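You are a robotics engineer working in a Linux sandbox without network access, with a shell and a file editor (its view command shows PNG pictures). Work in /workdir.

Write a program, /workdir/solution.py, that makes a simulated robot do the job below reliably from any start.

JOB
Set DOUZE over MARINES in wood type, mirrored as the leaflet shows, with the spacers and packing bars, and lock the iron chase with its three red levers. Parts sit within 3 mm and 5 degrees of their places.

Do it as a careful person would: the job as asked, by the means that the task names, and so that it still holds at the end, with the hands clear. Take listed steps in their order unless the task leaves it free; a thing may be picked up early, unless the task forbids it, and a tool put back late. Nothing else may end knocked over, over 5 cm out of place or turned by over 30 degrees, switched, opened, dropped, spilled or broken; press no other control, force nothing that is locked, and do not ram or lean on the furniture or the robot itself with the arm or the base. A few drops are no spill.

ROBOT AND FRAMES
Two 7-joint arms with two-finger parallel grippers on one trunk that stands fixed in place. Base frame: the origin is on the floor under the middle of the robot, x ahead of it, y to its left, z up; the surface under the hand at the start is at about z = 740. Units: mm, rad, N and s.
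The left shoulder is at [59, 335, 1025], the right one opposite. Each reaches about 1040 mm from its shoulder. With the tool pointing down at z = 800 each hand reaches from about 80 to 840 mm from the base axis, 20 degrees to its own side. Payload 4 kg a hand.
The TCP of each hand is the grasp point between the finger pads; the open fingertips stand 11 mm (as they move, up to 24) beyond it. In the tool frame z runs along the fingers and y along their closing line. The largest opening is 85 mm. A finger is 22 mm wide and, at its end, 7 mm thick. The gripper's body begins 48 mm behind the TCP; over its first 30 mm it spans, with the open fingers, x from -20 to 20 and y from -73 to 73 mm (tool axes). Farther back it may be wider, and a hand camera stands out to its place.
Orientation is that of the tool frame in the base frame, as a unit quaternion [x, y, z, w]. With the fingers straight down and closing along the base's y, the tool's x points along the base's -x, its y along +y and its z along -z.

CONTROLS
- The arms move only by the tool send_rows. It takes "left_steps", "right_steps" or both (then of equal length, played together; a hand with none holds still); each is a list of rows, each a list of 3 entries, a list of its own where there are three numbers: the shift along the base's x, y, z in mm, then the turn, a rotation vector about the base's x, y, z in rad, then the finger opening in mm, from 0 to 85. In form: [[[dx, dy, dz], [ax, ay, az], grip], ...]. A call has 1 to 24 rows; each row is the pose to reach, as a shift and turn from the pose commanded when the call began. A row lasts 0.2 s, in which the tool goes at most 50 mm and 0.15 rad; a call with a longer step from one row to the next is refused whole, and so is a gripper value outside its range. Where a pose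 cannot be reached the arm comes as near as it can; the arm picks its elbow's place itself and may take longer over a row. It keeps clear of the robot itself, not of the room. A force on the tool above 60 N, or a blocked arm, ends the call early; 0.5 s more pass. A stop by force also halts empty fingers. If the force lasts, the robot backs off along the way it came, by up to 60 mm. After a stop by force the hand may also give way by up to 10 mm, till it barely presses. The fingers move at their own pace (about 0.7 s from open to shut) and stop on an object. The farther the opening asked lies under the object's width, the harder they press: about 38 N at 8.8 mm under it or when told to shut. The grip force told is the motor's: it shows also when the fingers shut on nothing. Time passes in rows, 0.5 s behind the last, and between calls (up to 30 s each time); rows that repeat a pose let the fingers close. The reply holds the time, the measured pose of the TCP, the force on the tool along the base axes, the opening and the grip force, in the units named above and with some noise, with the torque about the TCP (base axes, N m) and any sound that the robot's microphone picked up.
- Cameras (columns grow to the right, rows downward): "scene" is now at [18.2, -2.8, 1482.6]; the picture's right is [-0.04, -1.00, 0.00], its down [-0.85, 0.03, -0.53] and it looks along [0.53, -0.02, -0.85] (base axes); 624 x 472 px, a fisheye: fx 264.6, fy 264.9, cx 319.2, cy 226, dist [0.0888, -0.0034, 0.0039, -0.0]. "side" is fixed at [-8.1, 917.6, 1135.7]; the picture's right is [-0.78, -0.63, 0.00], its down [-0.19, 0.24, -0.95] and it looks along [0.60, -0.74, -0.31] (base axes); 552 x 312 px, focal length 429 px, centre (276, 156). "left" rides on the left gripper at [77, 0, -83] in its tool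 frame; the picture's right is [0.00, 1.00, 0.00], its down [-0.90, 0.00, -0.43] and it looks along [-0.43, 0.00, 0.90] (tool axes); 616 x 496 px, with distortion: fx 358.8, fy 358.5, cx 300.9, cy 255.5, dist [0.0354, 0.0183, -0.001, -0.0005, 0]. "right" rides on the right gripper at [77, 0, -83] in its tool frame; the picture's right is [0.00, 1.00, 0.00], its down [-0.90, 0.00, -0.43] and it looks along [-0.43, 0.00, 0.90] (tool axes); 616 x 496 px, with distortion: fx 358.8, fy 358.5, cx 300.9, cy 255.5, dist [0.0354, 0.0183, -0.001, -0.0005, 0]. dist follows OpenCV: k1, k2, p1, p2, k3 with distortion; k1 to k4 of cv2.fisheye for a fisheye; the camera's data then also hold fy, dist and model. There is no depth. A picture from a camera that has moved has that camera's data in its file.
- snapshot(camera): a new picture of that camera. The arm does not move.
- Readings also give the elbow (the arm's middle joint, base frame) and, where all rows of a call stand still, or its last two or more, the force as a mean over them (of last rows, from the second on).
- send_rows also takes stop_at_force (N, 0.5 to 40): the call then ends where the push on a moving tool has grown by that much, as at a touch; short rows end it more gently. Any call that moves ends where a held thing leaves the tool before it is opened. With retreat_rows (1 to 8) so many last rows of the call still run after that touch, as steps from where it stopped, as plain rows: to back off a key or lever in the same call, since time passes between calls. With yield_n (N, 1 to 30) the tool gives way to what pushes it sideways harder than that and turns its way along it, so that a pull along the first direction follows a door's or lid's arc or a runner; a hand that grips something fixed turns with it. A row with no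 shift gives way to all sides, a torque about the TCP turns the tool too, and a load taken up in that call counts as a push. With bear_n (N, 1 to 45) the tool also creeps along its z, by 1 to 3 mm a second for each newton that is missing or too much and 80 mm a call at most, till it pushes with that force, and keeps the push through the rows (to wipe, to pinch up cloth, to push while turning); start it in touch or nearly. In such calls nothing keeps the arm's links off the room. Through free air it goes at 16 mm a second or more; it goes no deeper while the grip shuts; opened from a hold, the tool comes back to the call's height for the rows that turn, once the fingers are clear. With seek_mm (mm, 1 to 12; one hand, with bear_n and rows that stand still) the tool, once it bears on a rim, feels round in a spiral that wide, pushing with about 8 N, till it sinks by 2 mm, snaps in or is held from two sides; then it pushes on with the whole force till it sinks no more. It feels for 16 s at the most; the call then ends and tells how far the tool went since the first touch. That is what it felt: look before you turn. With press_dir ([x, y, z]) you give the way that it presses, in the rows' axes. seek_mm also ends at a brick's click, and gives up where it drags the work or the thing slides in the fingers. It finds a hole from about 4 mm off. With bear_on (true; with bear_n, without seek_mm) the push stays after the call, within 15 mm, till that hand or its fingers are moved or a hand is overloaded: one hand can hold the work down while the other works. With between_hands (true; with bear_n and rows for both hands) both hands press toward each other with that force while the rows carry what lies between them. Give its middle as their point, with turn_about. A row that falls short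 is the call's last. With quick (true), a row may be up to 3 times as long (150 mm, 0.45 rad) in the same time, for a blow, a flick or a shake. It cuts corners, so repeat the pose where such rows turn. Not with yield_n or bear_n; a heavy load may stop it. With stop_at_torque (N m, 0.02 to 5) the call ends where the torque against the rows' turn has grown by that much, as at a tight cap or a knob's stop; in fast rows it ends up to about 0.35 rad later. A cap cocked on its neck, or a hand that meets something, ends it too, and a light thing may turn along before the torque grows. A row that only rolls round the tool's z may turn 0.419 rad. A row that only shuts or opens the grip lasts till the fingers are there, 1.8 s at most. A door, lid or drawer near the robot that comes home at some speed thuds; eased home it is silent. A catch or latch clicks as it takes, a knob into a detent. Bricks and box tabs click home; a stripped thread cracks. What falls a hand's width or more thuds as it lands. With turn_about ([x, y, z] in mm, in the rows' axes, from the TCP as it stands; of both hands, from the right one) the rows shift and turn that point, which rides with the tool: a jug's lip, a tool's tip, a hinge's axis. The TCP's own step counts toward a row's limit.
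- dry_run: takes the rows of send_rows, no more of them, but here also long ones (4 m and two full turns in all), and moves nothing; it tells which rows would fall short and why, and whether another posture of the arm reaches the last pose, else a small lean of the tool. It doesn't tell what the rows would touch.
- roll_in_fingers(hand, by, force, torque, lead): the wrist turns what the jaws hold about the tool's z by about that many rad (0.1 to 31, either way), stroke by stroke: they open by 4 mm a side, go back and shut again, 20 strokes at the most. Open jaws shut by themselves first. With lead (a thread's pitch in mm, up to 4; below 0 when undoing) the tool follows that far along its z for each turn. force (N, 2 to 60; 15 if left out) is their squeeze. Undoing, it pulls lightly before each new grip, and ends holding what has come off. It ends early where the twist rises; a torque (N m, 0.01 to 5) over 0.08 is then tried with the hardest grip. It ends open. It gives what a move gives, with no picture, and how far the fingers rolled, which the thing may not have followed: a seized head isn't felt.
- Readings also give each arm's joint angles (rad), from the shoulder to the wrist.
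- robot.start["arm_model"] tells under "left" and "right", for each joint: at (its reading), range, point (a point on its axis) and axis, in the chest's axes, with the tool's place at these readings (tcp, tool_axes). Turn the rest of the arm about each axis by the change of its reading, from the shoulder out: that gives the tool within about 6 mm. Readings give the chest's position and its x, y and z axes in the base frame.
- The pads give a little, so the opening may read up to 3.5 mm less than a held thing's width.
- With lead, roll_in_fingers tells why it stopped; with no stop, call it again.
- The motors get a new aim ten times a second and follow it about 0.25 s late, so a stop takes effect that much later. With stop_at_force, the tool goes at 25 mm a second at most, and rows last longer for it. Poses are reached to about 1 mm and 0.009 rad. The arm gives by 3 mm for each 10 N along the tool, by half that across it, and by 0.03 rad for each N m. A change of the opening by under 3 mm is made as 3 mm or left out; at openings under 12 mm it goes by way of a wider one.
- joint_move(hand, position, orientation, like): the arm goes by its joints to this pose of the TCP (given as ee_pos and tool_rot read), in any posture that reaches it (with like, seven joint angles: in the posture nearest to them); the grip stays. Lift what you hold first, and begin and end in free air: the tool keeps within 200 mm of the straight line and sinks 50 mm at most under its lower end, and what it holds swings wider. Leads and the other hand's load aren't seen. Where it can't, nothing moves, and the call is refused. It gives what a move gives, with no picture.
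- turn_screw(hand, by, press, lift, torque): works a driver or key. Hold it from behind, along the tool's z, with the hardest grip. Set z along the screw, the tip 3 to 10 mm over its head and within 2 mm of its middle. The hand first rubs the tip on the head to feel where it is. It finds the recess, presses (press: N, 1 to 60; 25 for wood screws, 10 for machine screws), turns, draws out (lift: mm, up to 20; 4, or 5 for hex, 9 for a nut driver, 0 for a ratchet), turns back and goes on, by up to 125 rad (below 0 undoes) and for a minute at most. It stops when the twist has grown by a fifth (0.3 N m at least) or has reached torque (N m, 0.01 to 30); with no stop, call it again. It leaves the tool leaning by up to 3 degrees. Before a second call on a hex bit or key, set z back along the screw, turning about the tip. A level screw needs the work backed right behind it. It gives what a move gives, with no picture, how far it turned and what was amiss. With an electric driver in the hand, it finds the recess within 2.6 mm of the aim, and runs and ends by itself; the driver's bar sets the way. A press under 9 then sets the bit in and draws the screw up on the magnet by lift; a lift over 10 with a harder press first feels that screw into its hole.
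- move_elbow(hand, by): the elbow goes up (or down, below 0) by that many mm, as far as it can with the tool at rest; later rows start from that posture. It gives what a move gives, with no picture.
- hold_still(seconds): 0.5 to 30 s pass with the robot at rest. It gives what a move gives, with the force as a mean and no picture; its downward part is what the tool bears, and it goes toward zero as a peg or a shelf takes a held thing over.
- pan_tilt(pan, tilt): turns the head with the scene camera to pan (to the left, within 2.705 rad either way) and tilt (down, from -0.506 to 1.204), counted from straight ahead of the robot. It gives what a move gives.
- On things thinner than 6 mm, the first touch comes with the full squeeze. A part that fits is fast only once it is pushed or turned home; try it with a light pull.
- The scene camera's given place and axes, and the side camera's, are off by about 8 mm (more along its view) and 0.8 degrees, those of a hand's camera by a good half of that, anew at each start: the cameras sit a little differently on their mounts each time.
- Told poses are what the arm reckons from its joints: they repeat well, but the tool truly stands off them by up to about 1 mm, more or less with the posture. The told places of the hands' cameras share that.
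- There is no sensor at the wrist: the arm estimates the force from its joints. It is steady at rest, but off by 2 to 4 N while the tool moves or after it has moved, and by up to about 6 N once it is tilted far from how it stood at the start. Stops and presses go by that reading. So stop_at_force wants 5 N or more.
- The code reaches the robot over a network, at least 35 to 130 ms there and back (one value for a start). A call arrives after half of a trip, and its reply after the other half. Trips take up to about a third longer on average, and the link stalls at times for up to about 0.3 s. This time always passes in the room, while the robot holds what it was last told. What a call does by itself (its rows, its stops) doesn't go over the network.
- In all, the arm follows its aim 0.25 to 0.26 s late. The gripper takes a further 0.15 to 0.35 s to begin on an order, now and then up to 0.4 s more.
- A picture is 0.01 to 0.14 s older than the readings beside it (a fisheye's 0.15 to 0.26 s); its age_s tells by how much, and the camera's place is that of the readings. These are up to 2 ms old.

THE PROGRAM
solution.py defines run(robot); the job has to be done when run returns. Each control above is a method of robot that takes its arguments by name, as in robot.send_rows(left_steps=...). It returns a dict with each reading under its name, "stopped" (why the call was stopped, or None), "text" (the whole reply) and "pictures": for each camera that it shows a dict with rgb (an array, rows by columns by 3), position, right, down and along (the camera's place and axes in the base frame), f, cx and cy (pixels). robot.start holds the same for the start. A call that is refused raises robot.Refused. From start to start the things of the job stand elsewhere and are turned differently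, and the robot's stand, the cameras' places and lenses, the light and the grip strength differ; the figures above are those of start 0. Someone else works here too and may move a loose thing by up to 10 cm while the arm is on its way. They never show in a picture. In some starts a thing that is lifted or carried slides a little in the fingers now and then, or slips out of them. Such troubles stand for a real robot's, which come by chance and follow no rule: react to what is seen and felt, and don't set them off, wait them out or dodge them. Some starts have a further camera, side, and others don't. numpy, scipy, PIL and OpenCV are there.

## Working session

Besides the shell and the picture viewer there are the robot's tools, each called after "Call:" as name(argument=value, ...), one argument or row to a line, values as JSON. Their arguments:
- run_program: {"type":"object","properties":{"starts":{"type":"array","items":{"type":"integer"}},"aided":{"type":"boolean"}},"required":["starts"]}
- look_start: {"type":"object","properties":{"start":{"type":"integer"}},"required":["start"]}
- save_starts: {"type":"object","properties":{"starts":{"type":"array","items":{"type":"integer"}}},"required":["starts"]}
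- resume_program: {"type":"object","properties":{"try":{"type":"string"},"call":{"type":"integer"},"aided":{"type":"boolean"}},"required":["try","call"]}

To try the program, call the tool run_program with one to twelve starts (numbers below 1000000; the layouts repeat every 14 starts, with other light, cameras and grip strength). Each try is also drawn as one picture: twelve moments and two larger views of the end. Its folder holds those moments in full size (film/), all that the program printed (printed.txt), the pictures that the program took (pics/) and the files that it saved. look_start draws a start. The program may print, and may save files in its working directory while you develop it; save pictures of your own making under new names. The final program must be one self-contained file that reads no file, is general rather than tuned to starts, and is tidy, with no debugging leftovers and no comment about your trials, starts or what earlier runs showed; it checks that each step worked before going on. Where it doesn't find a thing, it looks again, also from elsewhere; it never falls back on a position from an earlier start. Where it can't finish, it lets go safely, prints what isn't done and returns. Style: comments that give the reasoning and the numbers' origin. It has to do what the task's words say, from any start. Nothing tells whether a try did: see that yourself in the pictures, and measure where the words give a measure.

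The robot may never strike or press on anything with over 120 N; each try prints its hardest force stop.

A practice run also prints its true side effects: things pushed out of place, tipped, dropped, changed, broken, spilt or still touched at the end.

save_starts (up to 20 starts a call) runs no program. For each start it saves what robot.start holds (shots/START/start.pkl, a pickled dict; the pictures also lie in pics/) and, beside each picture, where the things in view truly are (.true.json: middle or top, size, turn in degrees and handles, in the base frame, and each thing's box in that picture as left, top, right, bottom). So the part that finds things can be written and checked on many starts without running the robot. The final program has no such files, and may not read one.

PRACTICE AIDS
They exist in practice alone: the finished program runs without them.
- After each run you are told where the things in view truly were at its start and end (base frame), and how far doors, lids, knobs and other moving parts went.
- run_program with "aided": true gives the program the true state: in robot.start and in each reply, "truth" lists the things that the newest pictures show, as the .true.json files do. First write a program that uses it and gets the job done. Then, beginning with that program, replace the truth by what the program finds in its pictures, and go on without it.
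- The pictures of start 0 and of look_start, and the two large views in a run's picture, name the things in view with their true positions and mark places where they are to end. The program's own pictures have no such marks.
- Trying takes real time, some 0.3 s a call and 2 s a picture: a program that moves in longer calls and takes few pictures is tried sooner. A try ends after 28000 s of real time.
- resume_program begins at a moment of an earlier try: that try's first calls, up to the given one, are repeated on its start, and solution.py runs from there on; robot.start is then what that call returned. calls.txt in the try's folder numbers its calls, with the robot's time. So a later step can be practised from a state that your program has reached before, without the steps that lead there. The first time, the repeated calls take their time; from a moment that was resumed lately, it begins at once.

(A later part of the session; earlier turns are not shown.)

View /workdir/v/m0.png

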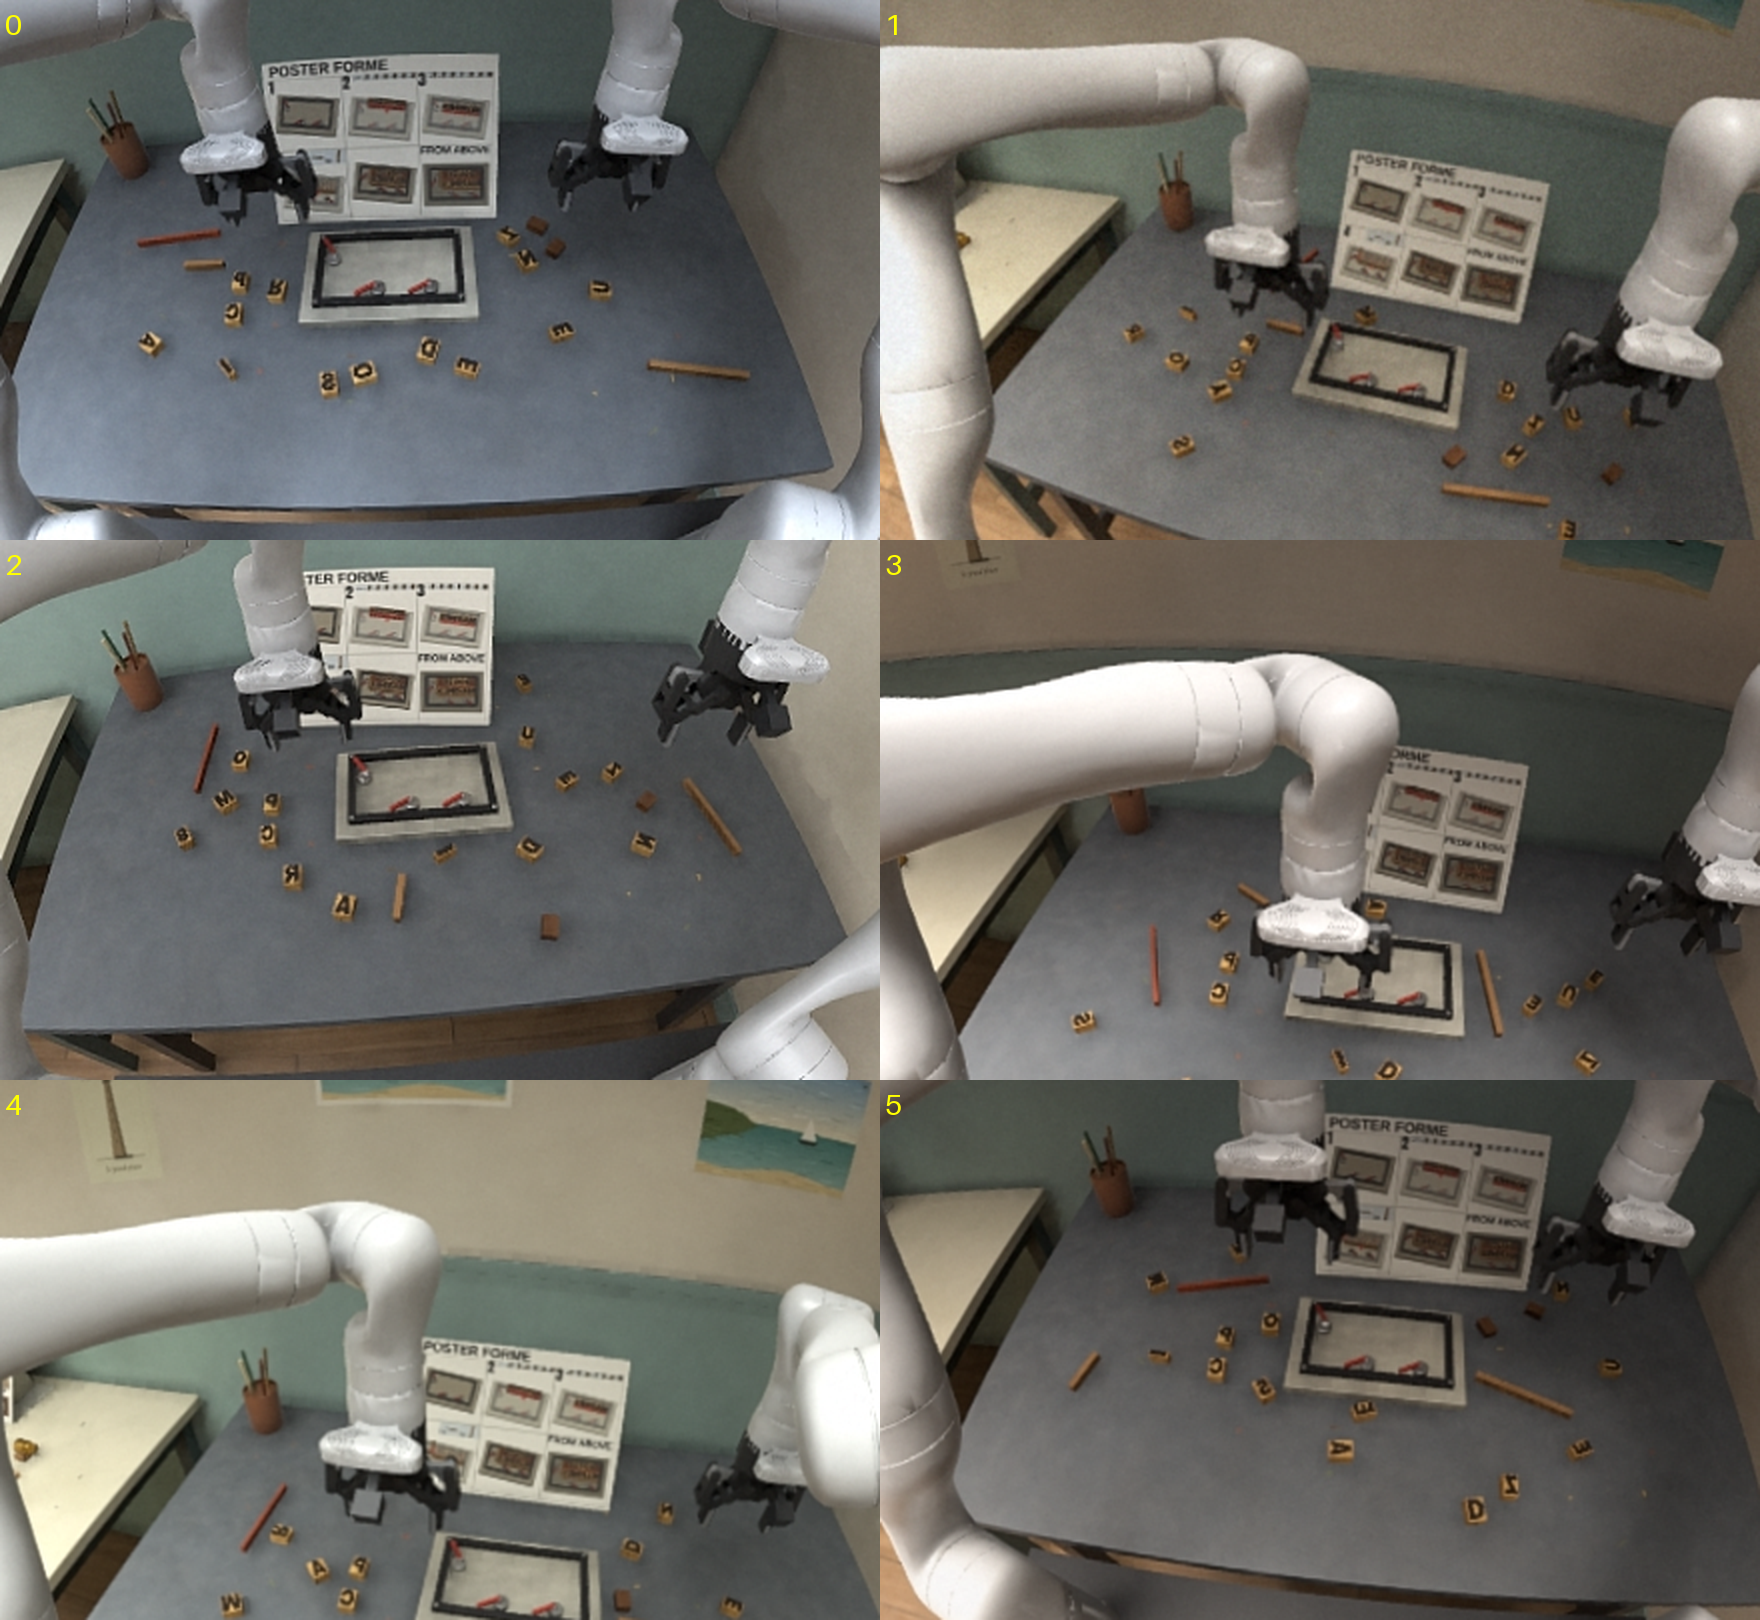

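View /workdir/v/m1.png

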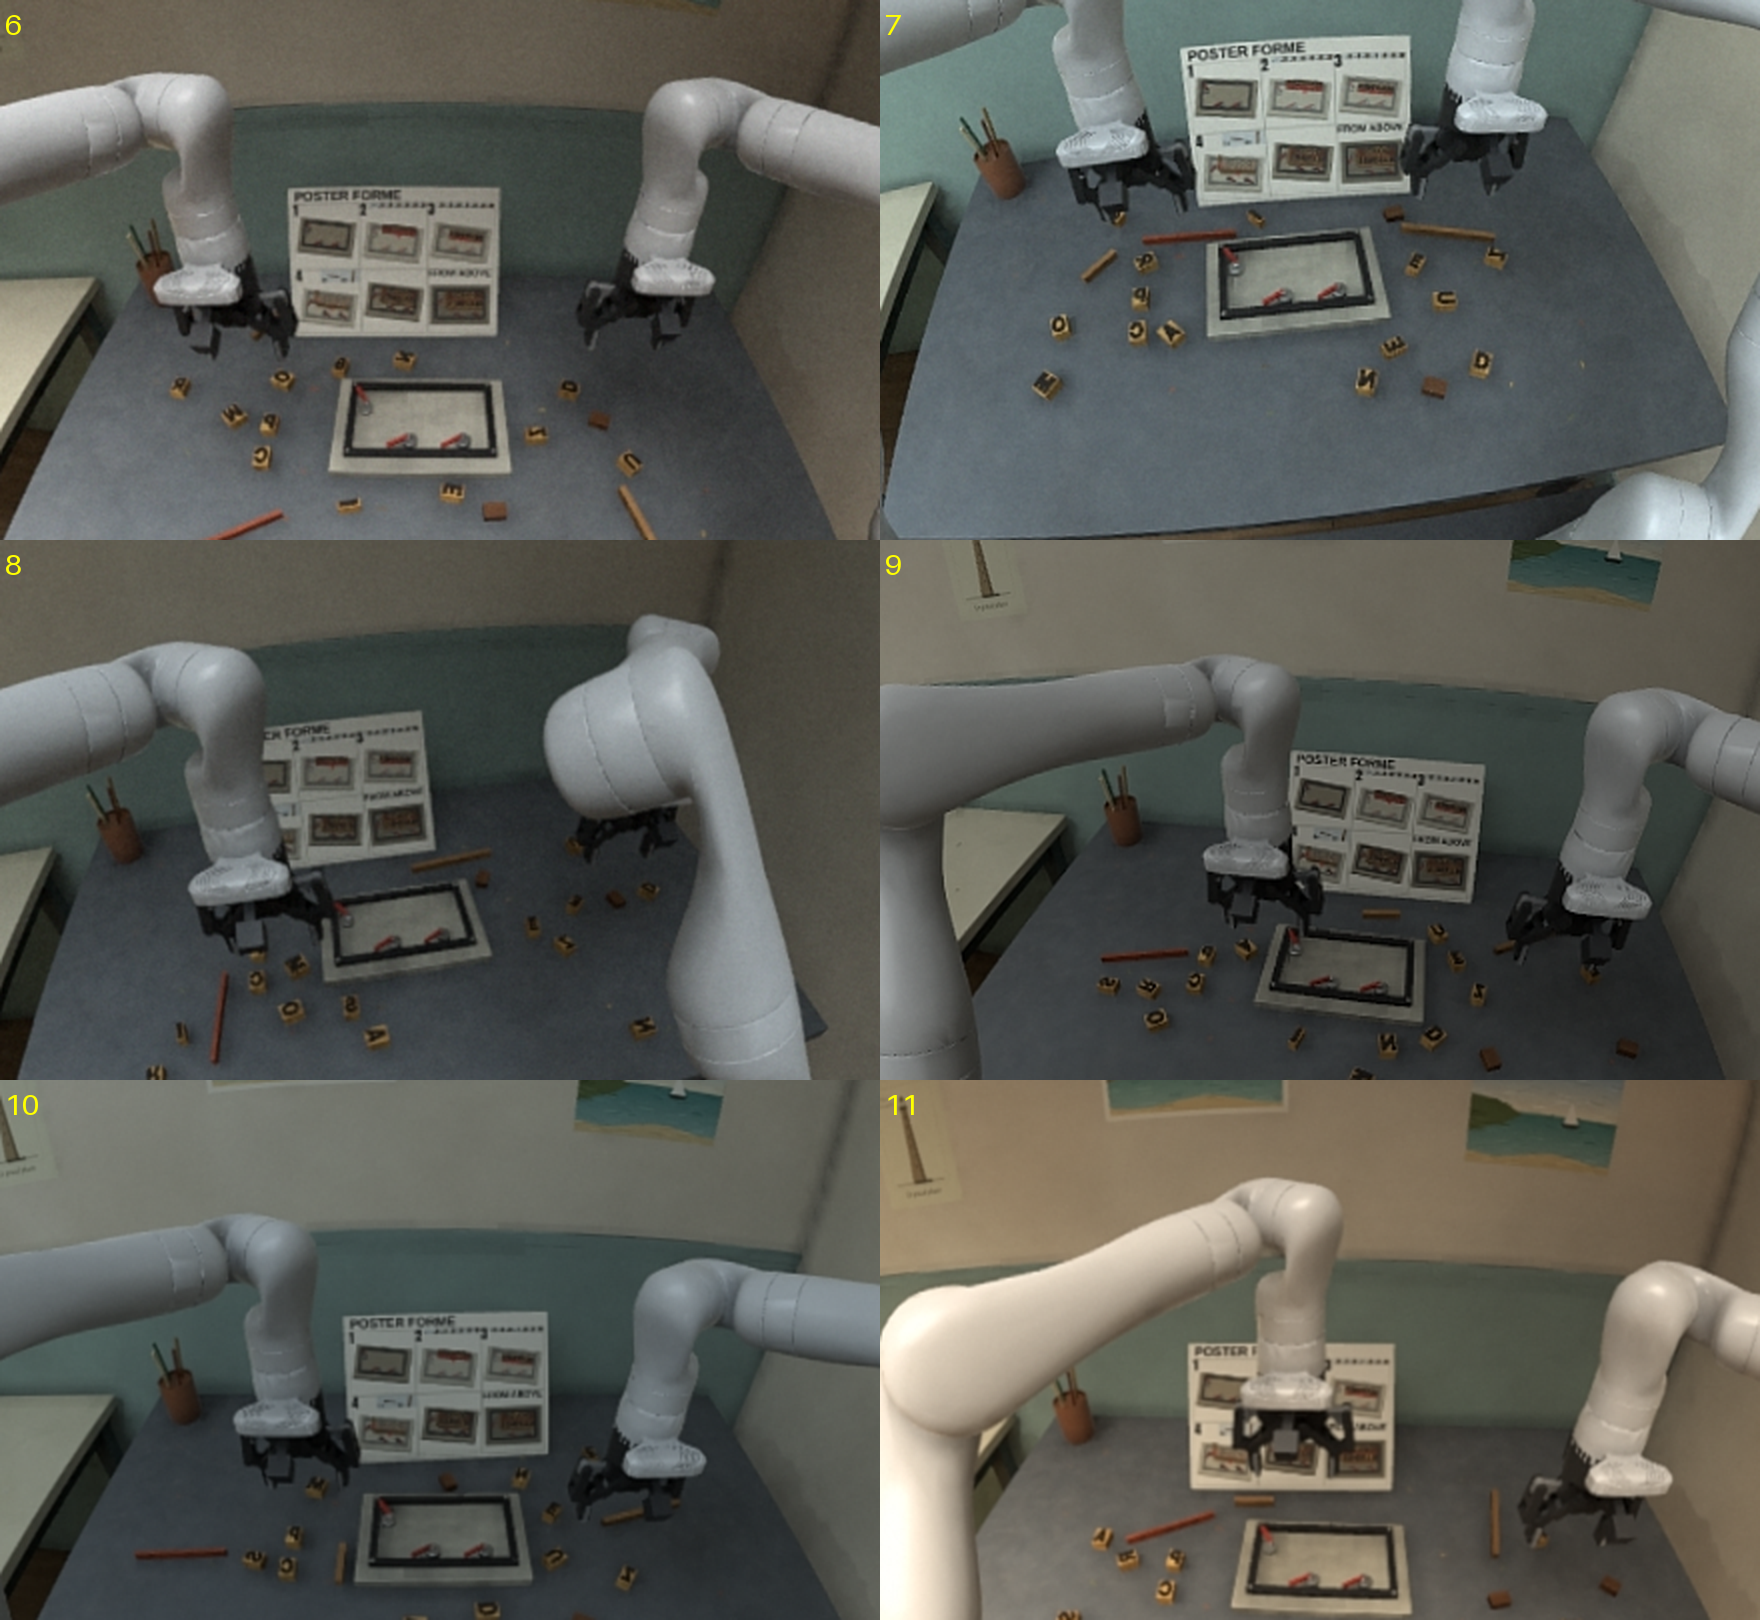

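View /workdir/v/m2.png

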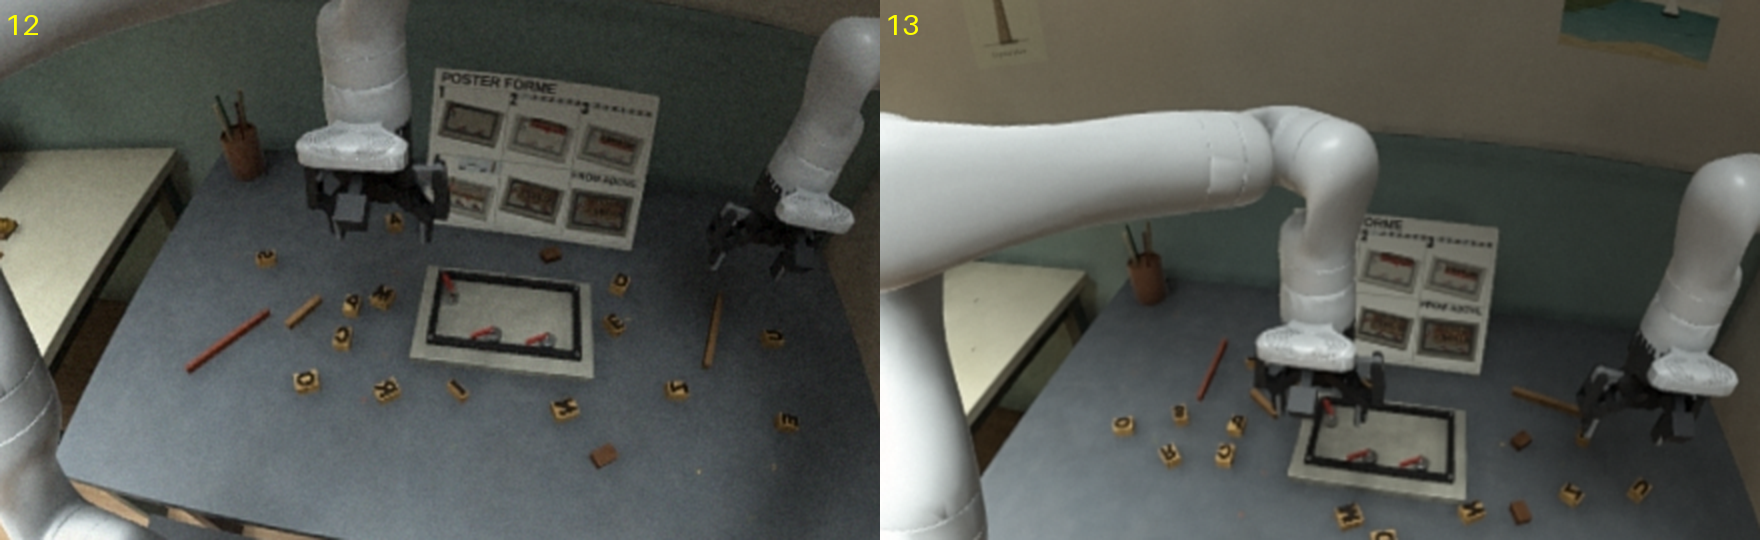

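```bash
cd /workdir; cat > mini.py <<'EOF'
import numpy as np, json, pickle
from scipy.spatial.transform import Rotation as Rot
DOWN=Rot.from_quat([0,1,0,0])
def ori(yaw=0,pitch=0):
    return Rot.from_euler('z',yaw,degrees=True)*Rot.from_euler('y',-pitch,degrees=True)*DOWN
class B:
    def __init__(s,robot):
        s.r=robot; s.last=robot.start
    def pose(s,h):
        return np.array(s.last[h+'_ee_pos']),Rot.from_quat(s.last[h+'_tool_rot'])
    def go(s,h,p,R,g=85,v=45,**kw):
        p=np.array(p,float)
        while True:
            p0,R0=s.pose(h)
            d=p-p0; w=(R*R0.inv()).as_rotvec()
            n=max(1,int(np.ceil(max(np.linalg.norm(d)/v,np.linalg.norm(w)/0.14))))
            m=min(n,24)
            rows=[[list(d*(i+1)/n),list(w*(i+1)/n),g] for i in range(m)]
            s.last=s.r.send_rows(**{h+'_steps':rows},**kw)
            if n<=24 or s.last['stopped']: break
        return s.last
    def cam(s,h,c,R):
        return s.go(h,np.array(c)-R.apply([77,0,-83]),R)
EOF
cat mini.py > solution.py; cat >> solution.py <<'EOF'
def run(robot):
    b=B(robot)
    print(robot.start.get('truth'))
    r=b.go('right',[450,-400,1005],ori())
    print(r['text']); print(r.keys(), r['pictures'].keys())
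    r=b.cam('left',[480,40,1100],ori(0,35)); print(r['text'])
    r=robot.snapshot(camera='left'); print(r['text']); print(r.get('truth'))
    for y in (130,30,-70):
        for c in ([625,y,1020],[580,y,930]):
            r=b.cam('left',c,ori(0,25 if c[2]>1000 else 25)); print(r['stopped'],r['left_ee_pos'])
            robot.snapshot(camera='left')
    b.cam('left',[520,20,1000],ori(0,0))
    r=b.cam('left',[580,20,1010],ori(0,-25.5)); print(r['stopped'],r['left_ee_pos'])
    r=robot.snapshot(camera='left'); print(r.get('truth'))
EOF
python3 - <<'EOF'
import sys; sys.path.insert(0,'/workdir')
from mini import *
for c,p in (([625,0,1020],25),([580,0,930],25),([580,20,1010],-25.5),([480,40,1100],35)):
    R=ori(0,p); print(np.array(c)-R.apply([77,0,-83]), R.apply([-0.43,0,0.9]))
import pickle,cv2
d=pickle.load(open('/workdir/shots/0/start.pkl','rb'))['pictures']
def ray(P,u,v):
    K=np.array([[P['f'],0,P['cx']],[0,P.get('fy',P['f']),P['cy']],[0,0,1]])
    pt=np.array([[[u,v]]],float)
    if P.get('model')=='fisheye': q=cv2.fisheye.undistortPoints(pt,K,P['dist'])[0,0]
    else: q=cv2.undistortPoints(pt,K,P.get('dist',np.zeros(5)))[0,0]
    return P['position'],q[0]*P['right']+q[1]*P['down']+P['along']
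def tri(a,b):
    A=np.stack([a[1],-b[1]],1); t=np.linalg.lstsq(A,b[0]-a[0],rcond=None)[0]; return a[0]+t[0]*a[1],b[0]+t[1]*b[1]
print(tri(ray(d['scene'],150+405/5,70+112/5),ray(d['side'],153,70)))
print(tri(ray(d['scene'],150+447/5,70+510/5),ray(d['side'],201,188)))
EOF
```

```text
[729.86301533   0.         977.31805983] [ 0.77006878  0.         -0.63395116]
[684.86301533   0.         887.31805983] [ 0.77006878  0.         -0.63395116]
[613.76664586  20.         901.93606694] [ 6.51685143e-04  0.00000000e+00 -9.97446528e-01]
[ 590.68155163   40.         1076.17576592] [ 0.86845417  0.         -0.49059897]
(array([ 885.20713672,  278.65978651, 1005.69947392]), array([ 889.03133241,  282.32564962, 1014.81541689]))
(array([736.76120564, 282.18138444, 743.86333221]), array([737.09681899, 282.33694132, 744.24978865]))
```

```bash
cd /workdir; cat mini.py > solution.py; cat >> solution.py <<'EOF'
def run(robot):
    b=B(robot)
    print(robot.start.get('truth'))
    r=b.go('right',[450,-400,1005],ori())
    print(r['text']); print(r.keys(), r['pictures'].keys())
    r=b.cam('left',[500,80,1100],ori(0,35)); print(r['text'])
    r=robot.snapshot(camera='left'); print(r['text']); print(r.get('truth'))
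    for y in (215,80,-50):
        for c in ([700,y,1030],[630,y,915]):
            r=b.cam('left',c,ori(0,30)); print(r['stopped'],r['left_ee_pos'])
            robot.snapshot(camera='left')
    b.cam('left',[520,50,1000],ori(0,0))
    r=b.cam('left',[560,50,1010],ori(0,-20)); print(r['stopped'],r['left_ee_pos'])
    r=robot.snapshot(camera='left'); print(r.get('truth'))
EOF
python3 - <<'EOF'
import sys; sys.path.insert(0,'/workdir')
from mini import *
for c,p in (([700,0,1030],30),([630,0,915],30)):
    R=ori(0,p); t=np.array(c)-R.apply([77,0,-83]); print(t, R.apply([-0.43,0,0.9]), 737+(t[2]-742)*150/268)
EOF
```

```text
[808.18395609   0.         996.61989149] [ 0.82239092  0.         -0.56442286] 879.5111332943422
[738.18395609   0.         881.61989149] [ 0.82239092  0.         -0.56442286] 815.1454616525513
```

Call:
run_program(
  starts=[0],
  aided=true,
)

```text
start 0: the program ran to its end; ended at 19 s after 18 calls; force stops 0; side effects: none; picture: runs/002_start0/film.png
truly, at the start (base frame, mm): blank spacer middle [635.0, -232.0, 748.0], turned 48.0 degrees; letter d block middle [427.0, 6.0, 752.0], turned -108.0 degrees; letter o block middle [390.0, 108.0, 752.0], turned -163.0 degrees; letter u block middle [535.0, -295.0, 752.0], turned -9.0 degrees; letter z block middle [662.0, -148.0, 752.0], turned -51.0 degrees; letter e block middle [453.0, -211.0, 752.0], turned 17.0 degrees; blank spacer middle [692.0, -206.0, 748.0], turned -36.0 degrees; letter m block middle [860.0, 389.0, 752.0], turned -180.0 degrees; letter a block middle [457.0, 485.0, 752.0], turned 146.0 degrees; letter r block middle [557.0, 267.0, 752.0], turned 83.0 degrees; letter i block middle [405.0, 332.0, 752.0], turned -49.0 degrees; letter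 n block middle [603.0, -174.0, 752.0], turned 110.0 degrees; letter e block middle [394.0, -53.0, 752.0], turned -23.0 degrees; letter s block middle [373.0, 161.0, 752.0], turned -81.0 degrees; thin spacing strip middle [703.0, 497.0, 748.0], turned 94.0 degrees; short packing bar middle [629.0, 422.0, 748.0], turned 89.0 degrees
truly, at the end (base frame, mm): blank spacer middle [635.0, -232.0, 748.0], turned 48.0 degrees; letter d block middle [427.0, 6.0, 752.0], turned -108.0 degrees; letter o block middle [390.0, 108.0, 752.0], turned -163.0 degrees; letter u block middle [535.0, -295.0, 752.0], turned -9.0 degrees; letter z block middle [662.0, -148.0, 752.0], turned -51.0 degrees; letter e block middle [453.0, -211.0, 752.0], turned 17.0 degrees; blank spacer middle [692.0, -206.0, 748.0], turned -36.0 degrees; letter m block middle [860.0, 389.0, 752.0], turned -180.0 degrees; letter a block middle [457.0, 485.0, 752.0], turned 146.0 degrees; letter r block middle [557.0, 267.0, 752.0], turned 83.0 degrees; letter i block middle [405.0, 332.0, 752.0], turned -49.0 degrees; letter n block middle [603.0, -174.0, 752.0], turned 110.0 degrees; letter e block middle [394.0, -53.0, 752.0], turned -23.0 degrees; letter s block middle [373.0, 161.0, 752.0], turned -81.0 degrees; thin spacing strip middle [703.0, 497.0, 748.0], turned 94.0 degrees; short packing bar middle [629.0, 422.0, 748.0], turned 89.0 degrees
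0]}]
None [809.0, 215.5, 996.7]
None [736.9, 215.3, 881.9]
None [809.4, 81.0, 996.9]
None [737.7, 78.6, 880.6]
None [803.8, -42.8, 991.0]
None [738.3, -50.2, 881.7]
None [604.4, 49.7, 905.9]
[{'name': 'blank spacer', 'centre': [635.0, -232.0, 748.0], 'size': [25.0, 36.0, 17.0], 'yaw': 48.0, 'tilt': 0, 'foot_top_z': [740.0, 757.0]}, {'name': 'letter d block', 'centre': [427.0, 6.0, 752.0], 'size': [28.0, 36.0, 23.0], 'yaw': -108.0, 'tilt': 0, 'foot_top_z': [740.0, 763.0]}, {'name': 'letter o block', 'centre': [390.0, 108.0, 752.0], 'size': [28.0, 36.0, 23.0], 'yaw': -163.0, 'tilt': 0, 'foot_top_z': [740.0, 763.0]}, {'name': 'letter u block', 'centre': [535.0, -295.0, 752.0], 'size': [26.0, 36.0, 23.0], 'yaw': -9.0, 'tilt': 0, 'foot_top_z': [740.0, 763.0]}, {'name': 'letter z block', 'centre': [662.0, -148.0, 752.0], 'size': [24.0, 36.0, 23.0], 'yaw': -51.0, 'tilt': 0, 'foot_top_z': [740.0, 763.0]}, {'name': 'letter e block', 'centre': [453.0, -211.0, 752.0], 'size': [22.0, 36.0, 23.0], 'yaw': 17.0, 'tilt': 0, 'foot_top_z': [740.0, 763.0]}, {'name': 'blank spacer', 'centre': [692.0, -206.0, 748.0], 'size': [25.0, 36.0, 17.0], 'yaw': -36.0, 'tilt': 0, 'foot_top_z': [740.0, 757.0]}, {'name': 'letter m block', 'centre': [860.0, 389.0, 752.0], 'size': [34.0, 36.0, 23.0], 'yaw': -180.0, 'tilt': 0, 'foot_top_z': [740.0, 763.0]}, {'name': 'letter a block', 'centre': [457.0, 485.0, 752.0], 'size': [29.0, 36.0, 23.0], 'yaw': 146.0, 'tilt': 0, 'foot_top_z': [740.0, 763.0]}, {'name': 'letter r block', 'centre': [557.0, 267.0, 752.0], 'size': [27.0, 36.0, 23.0], 'yaw': 83.0, 'tilt': 0, 'foot_top_z': [740.0, 763.0]}, {'name': 'letter i block', 'centre': [405.0, 332.0, 752.0], 'size': [14.0, 36.0, 23.0], 'yaw': -49.0, 'tilt': 0, 'foot_top_z': [740.0, 763.0]}, {'name': 'letter n block',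 'centre': [603.0, -174.0, 752.0], 'size': [28.0, 36.0, 23.0], 'yaw': 110.0, 'tilt': 0, 'foot_top_z': [740.0, 763.0]}, {'name': 'letter e block', 'centre': [394.0, -53.0, 752.0], 'size': [22.0, 36.0, 23.0], 'yaw': -23.0, 'tilt': 0, 'foot_top_z': [740.0, 763.0]}, {'name': 'letter s block', 'centre': [373.0, 161.0, 752.0], 'size': [24.0, 36.0, 23.0], 'yaw': -81.0, 'tilt': 0, 'foot_top_z': [740.0, 763.0]}, {'name': 'thin spacing strip', 'centre': [703.0, 497.0, 748.0], 'size': [178.0, 8.0, 17.0], 'yaw': 94.0, 'tilt': 0, 'foot_top_z': [740.0, 757.0]}, {'name': 'short packing bar', 'centre': [629.0, 422.0, 748.0], 'size': [79.0, 12.0, 17.0], 'yaw': 89.0, 'tilt': 0, 'foot_top_z': [740.0, 757.0]}]
```

```bash
cd /workdir; ls runs/002_start0 runs/002_start0/pics runs/002_start0/film; cut -c1-300 runs/002_start0/printed.txt | head -70; cat runs/002_start0/calls.txt | cut -c1-200
```

```text
runs/002_start0:
calls.txt
film
film.png
pics
printed.txt
solution.py

runs/002_start0/film:
00_0s.png
01_0s.png
02_5s.png
03_5s.png
04_5s.png
05_11s.png
06_11s.png
07_17s.png
08_17s.png
09_17s.png
10_19s.png
11_19s.png

runs/002_start0/pics:
000_left.json
000_left.png
000_right.json
000_right.png
000_scene.json
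000_scene.png
000_side.json
000_side.png
003_left.json
003_left.png
006_left.json
006_left.png
008_left.json
008_left.png
010_left.json
010_left.png
013_left.json
013_left.png
015_left.json
015_left.png
017_left.json
017_left.png
021_left.json
021_left.png
[{'name': 'blank spacer', 'centre': [635.0, -232.0, 748.0], 'size': [25.0, 36.0, 17.0], 'yaw': 48.0, 'tilt': 0, 'foot_top_z': [740.0, 757.0]}, {'name': 'letter d block', 'centre': [427.0, 6.0, 752.0], 'size': [28.0, 36.0, 23.0], 'yaw': -108.0, 'tilt': 0, 'foot_top_z': [740.0, 763.0]}, {'name': 'lett
time_s: 1.6
left_ee_pos: [501.6, 209.3, 995.2]
left_tool_rot: [-0.001, 1.0, -0.001, 0.0]
left_ft_force: [0.1, 0.0, -0.3]
left_moment: [0.08, -0.02, 0.01]
left_finger_gap: 85.2
left_gripper_force: 0.1
left_joint angles: [-0.164, 0.48, -0.661, 1.51, 0.302, 1.255, 2.606]
left_elbow: [247.0, 367.9, 1400.1]
right_ee_pos: [449.3, -400.2, 1005.7]
right_tool_rot: [-0.001, 1.0, 0.002, 0.001]
right_ft_force: [0.6, 0.8, -1.4]
right_moment: [-0.24, 0.18, 0.0]
right_finger_gap: 85.2
right_gripper_force: 0.1
right_joint angles: [-0.935, 0.447, -1.086, 1.681, 0.41, 1.265, 2.908]
right_elbow: [157.9, -478.0, 1407.1]
right joints allow a turn about the tool's z of: [6.283, -0.873]
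chest position: [-0.0, 0.1, 1024.7]
chest axes: [[1.0, 0.0, 0.0], [0.0, 1.0, 0.0], [0.0, 0.0, 1.0]]
head pan, tilt: [-0.038, 1.014]
dict_keys(['stopped', 'text', 'time_s', 'left_ee_pos', 'left_tool_rot', 'left_ft_force', 'left_moment', 'left_finger_gap', 'left_gripper_force', 'left_joint angles', 'left_elbow', 'right_ee_pos', 'right_tool_rot', 'right_ft_force', 'right_moment', 'right_finger_gap', 'right_gripper_force', 'right_jo
time_s: 3.2
left_ee_pos: [610.7, 79.3, 1076.4]
left_tool_rot: [0.0, 0.955, 0.001, 0.297]
left_ft_force: [1.7, -0.4, 0.3]
left_moment: [0.37, 0.3, -0.07]
left_finger_gap: 85.2
left_gripper_force: 0.0
left_joint angles: [0.232, 0.415, -0.532, 1.473, 0.737, 0.927, 2.124]
left_elbow: [224.1, 297.9, 1411.0]
right_ee_pos: [449.7, -400.0, 1005.3]
right_tool_rot: [0.0, 1.0, 0.0, -0.001]
right_ft_force: [0.1, 0.0, -1.0]
right_moment: [-0.19, 0.11, -0.09]
right_finger_gap: 85.2
right_gripper_force: 0.1
right_joint angles: [-0.929, 0.449, -1.082, 1.679, 0.414, 1.269, 2.902]
right_elbow: [158.8, -476.9, 1406.0]
left joints allow a turn about the tool's z of: [1.047, -6.283]
chest position: [0.1, 0.1, 1024.7]
chest axes: [[1.0, 0.0, -0.0001], [0.0, 1.0, 0.0], [0.0001, 0.0, 1.0]]
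head pan, tilt: [-0.038, 1.014]
taken
[{'name': 'blank spacer', 'centre': [635.0, -232.0, 748.0], 'size': [25.0, 36.0, 17.0], 'yaw': 48.0, 'tilt': 0, 'foot_top_z': [740.0, 757.0]}, {'name': 'letter d block', 'centre': [427.0, 6.0, 752.0], 'size': [28.0, 36.0, 23.0], 'yaw': -108.0, 'tilt': 0, 'foot_top_z': [740.0, 763.0]}, {'name': 'lett
None [809.0, 215.5, 996.7]
None [736.9, 215.3, 881.9]
None [809.4, 81.0, 996.9]
None [737.7, 78.6, 880.6]
None [803.8, -42.8, 991.0]
None [738.3, -50.2, 881.7]
None [604.4, 49.7, 905.9]
[{'name': 'blank spacer', 'centre': [635.0, -232.0, 748.0], 'size': [25.0, 36.0, 17.0], 'yaw': 48.0, 'tilt': 0, 'foot_top_z': [740.0, 757.0]}, {'name': 'letter d block', 'centre': [427.0, 6.0, 752.0], 'size': [28.0, 36.0, 23.0], 'yaw': -108.0, 'tilt': 0, 'foot_top_z': [740.0, 763.0]}, {'name': 'lett
1 1.6 s send_rows
2 3.2 s send_rows
3 3.3 s snapshot
4 5.1 s send_rows
5 5.2 s snapshot
6 6.7 s send_rows
7 6.8 s snapshot
8 9.1 s send_rows
9 9.2 s snapshot
10 11.4 s send_rows
11 11.5 s snapshot
12 13.7 s send_rows
13 13.8 s snapshot
14 15.9 s send_rows
15 16.0 s snapshot
16 17.4 s send_rows
17 18.9 s send_rows
18 19.0 s snapshot
```

View /workdir/runs/002_start0/film.png

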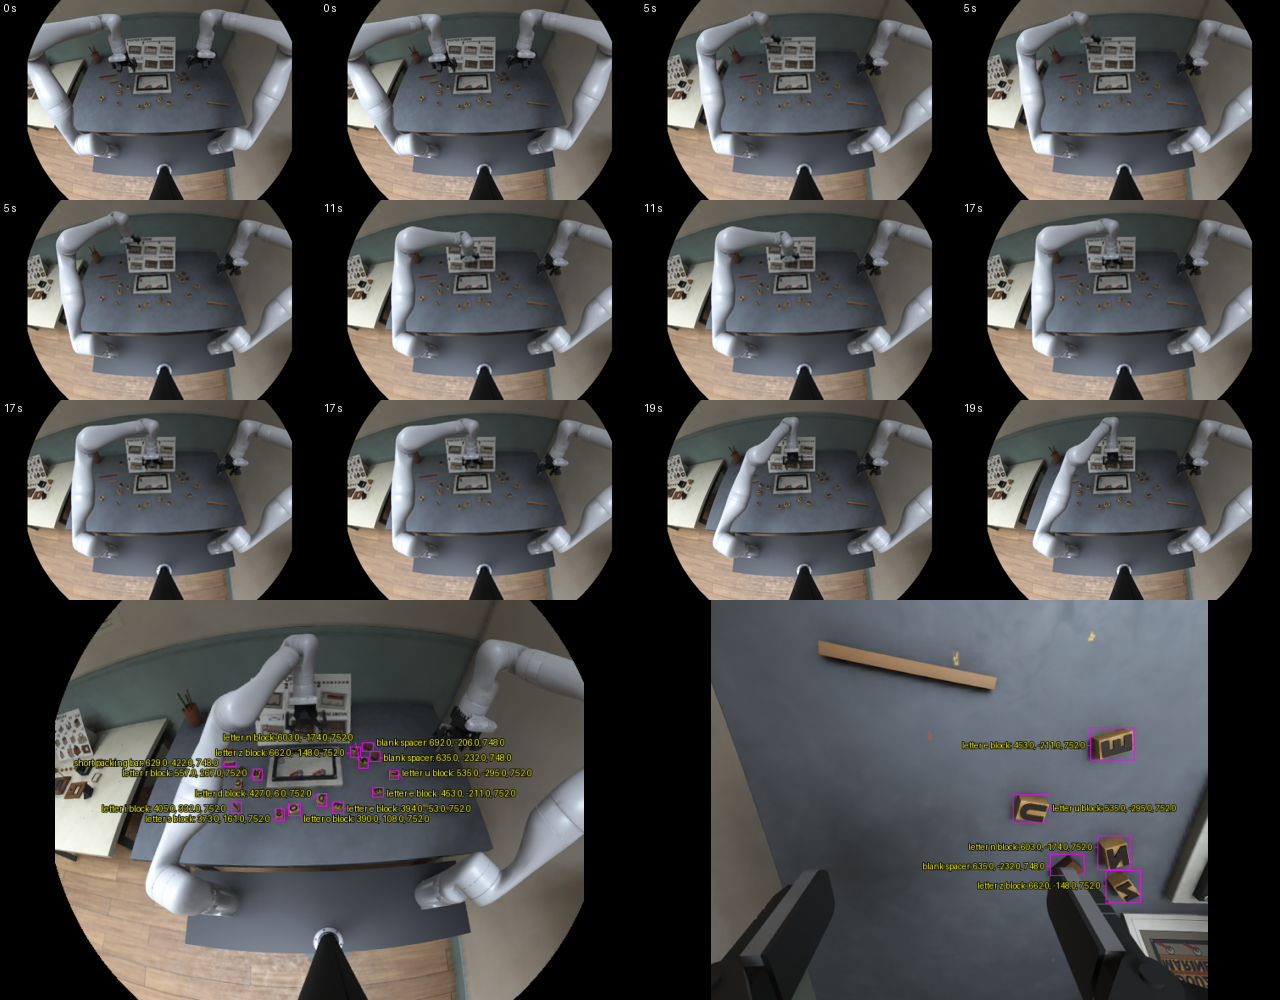

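```bash
cd /workdir; python3 -c "
from PIL import Image
M=Image.new('RGB',(616*3,992))
for n,(c,r) in {'006':(0,0),'008':(0,1),'010':(1,0),'013':(1,1),'015':(2,0),'017':(2,1)}.items():
    M.paste(Image.open(f'runs/002_start0/pics/{n}_left.png').rotate(180),(c*616,r*496))
M.save('v/a.png')
Image.open('runs/002_start0/pics/021_left.png').rotate(180).resize((1232,992),Image.LANCZOS).save('v/b.png')
"
```

```text
(no output)
```

View /workdir/v/a.png

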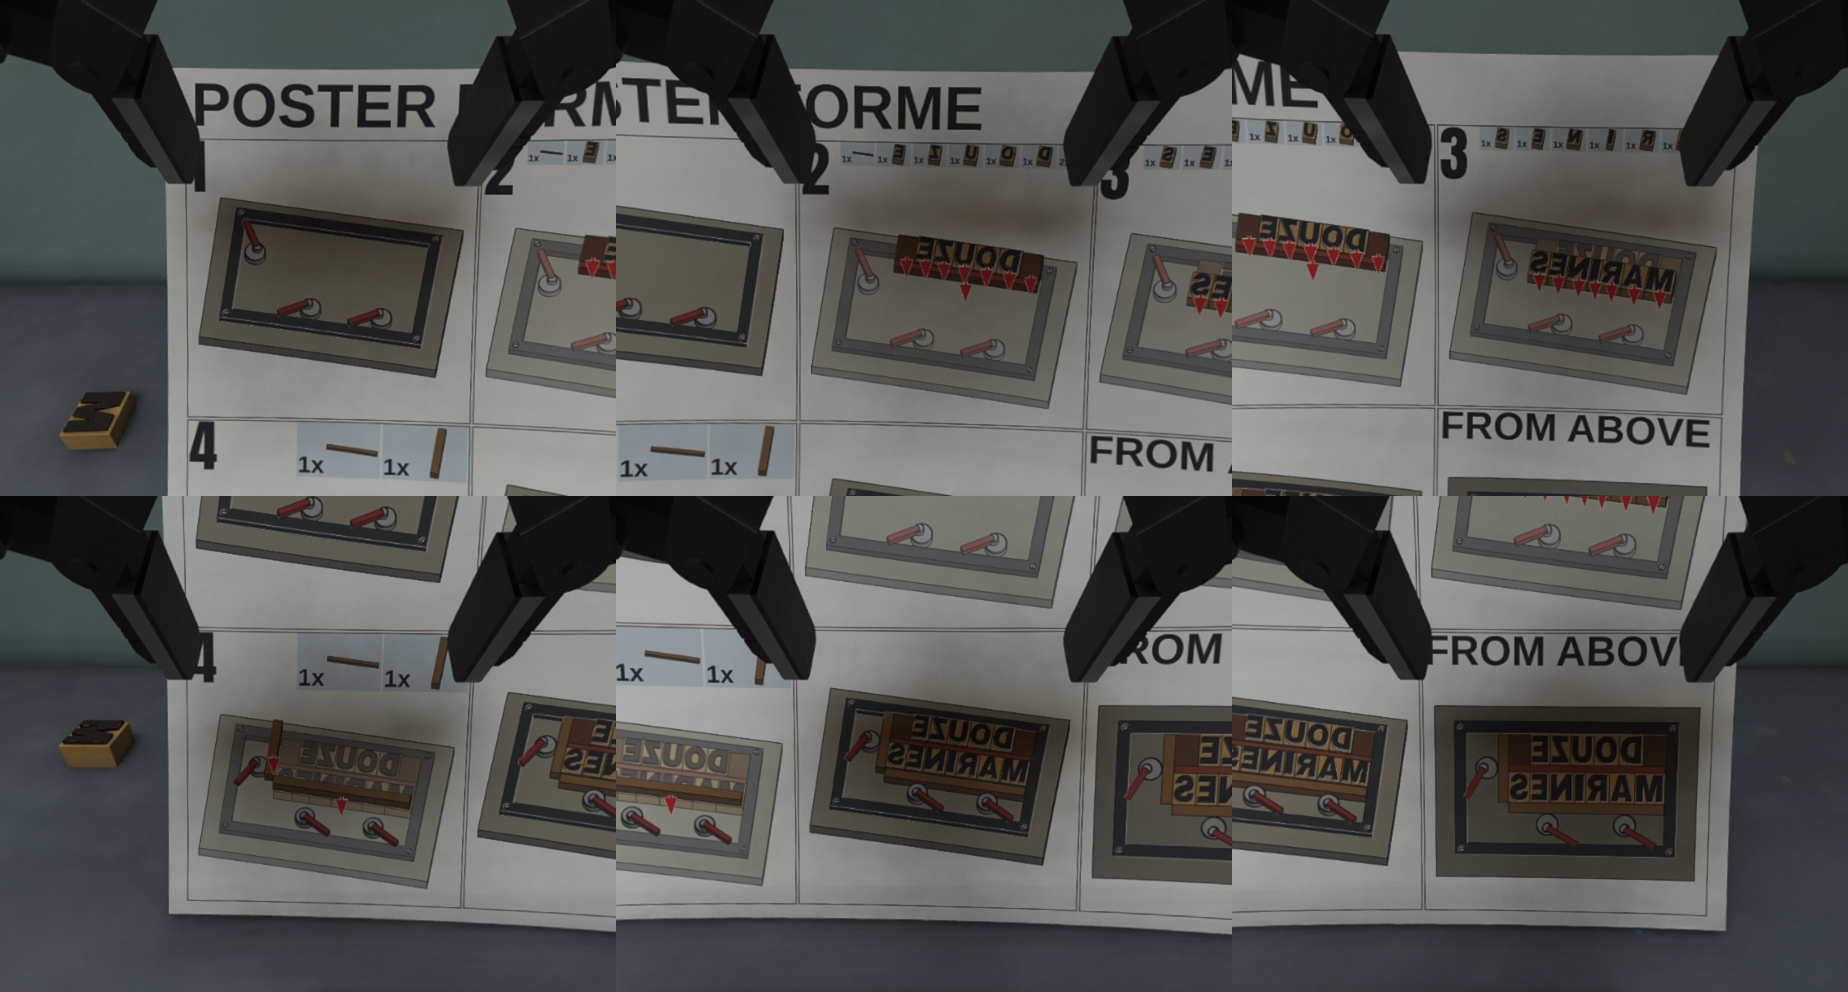

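View /workdir/v/b.png

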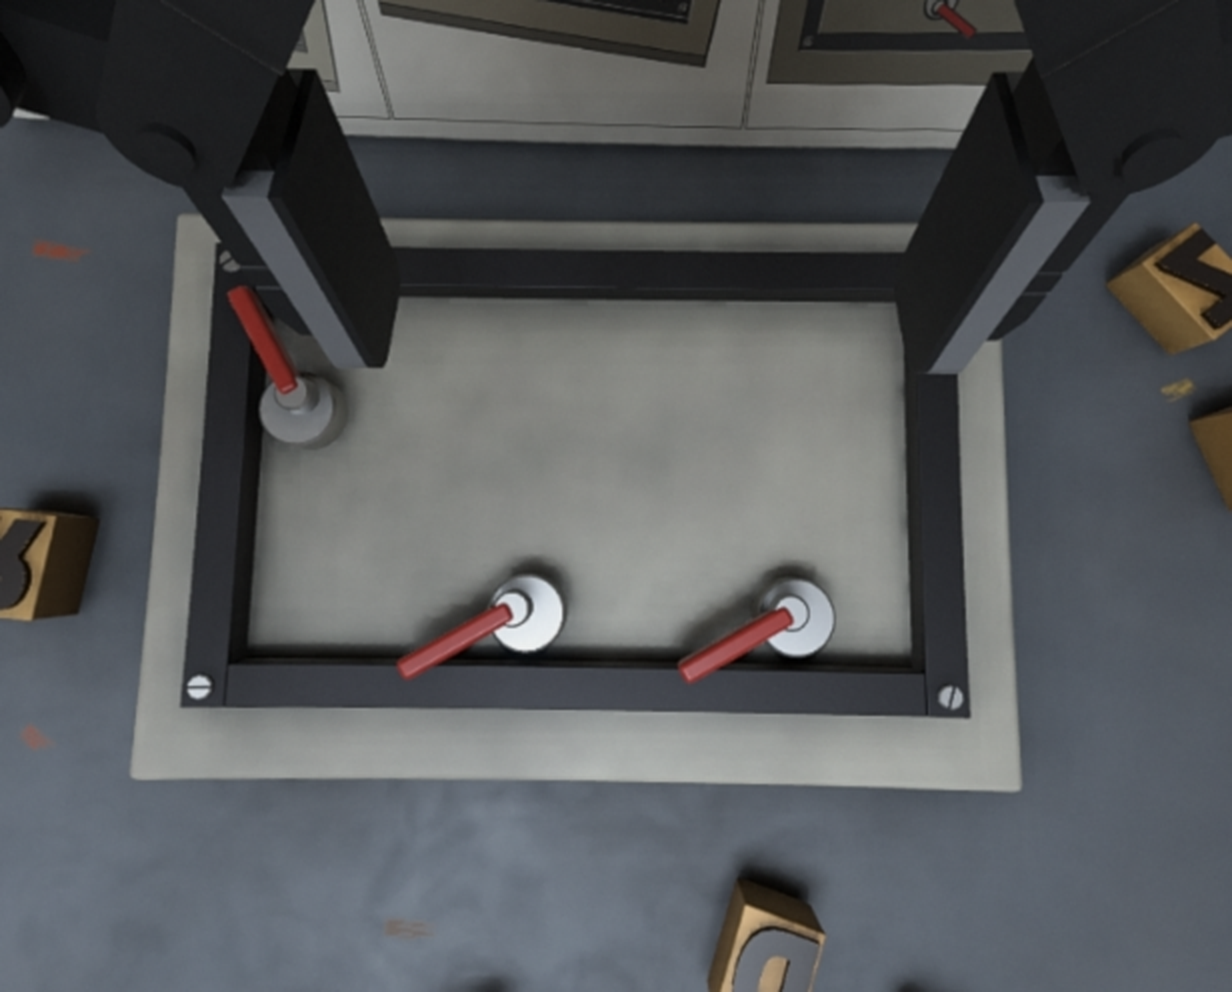

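```bash
cd /workdir; python3 -c "
from PIL import Image
import numpy as np
im=Image.open('runs/002_start0/pics/017_left.png').rotate(180).crop((190,195,480,395)).resize((1450,1000),Image.LANCZOS)
a=(np.clip(np.array(im)/255.*2.2,0,1)**0.8*255).astype('uint8'); Image.fromarray(a).save('v/a.png')
"
```

```text
(no output)
```

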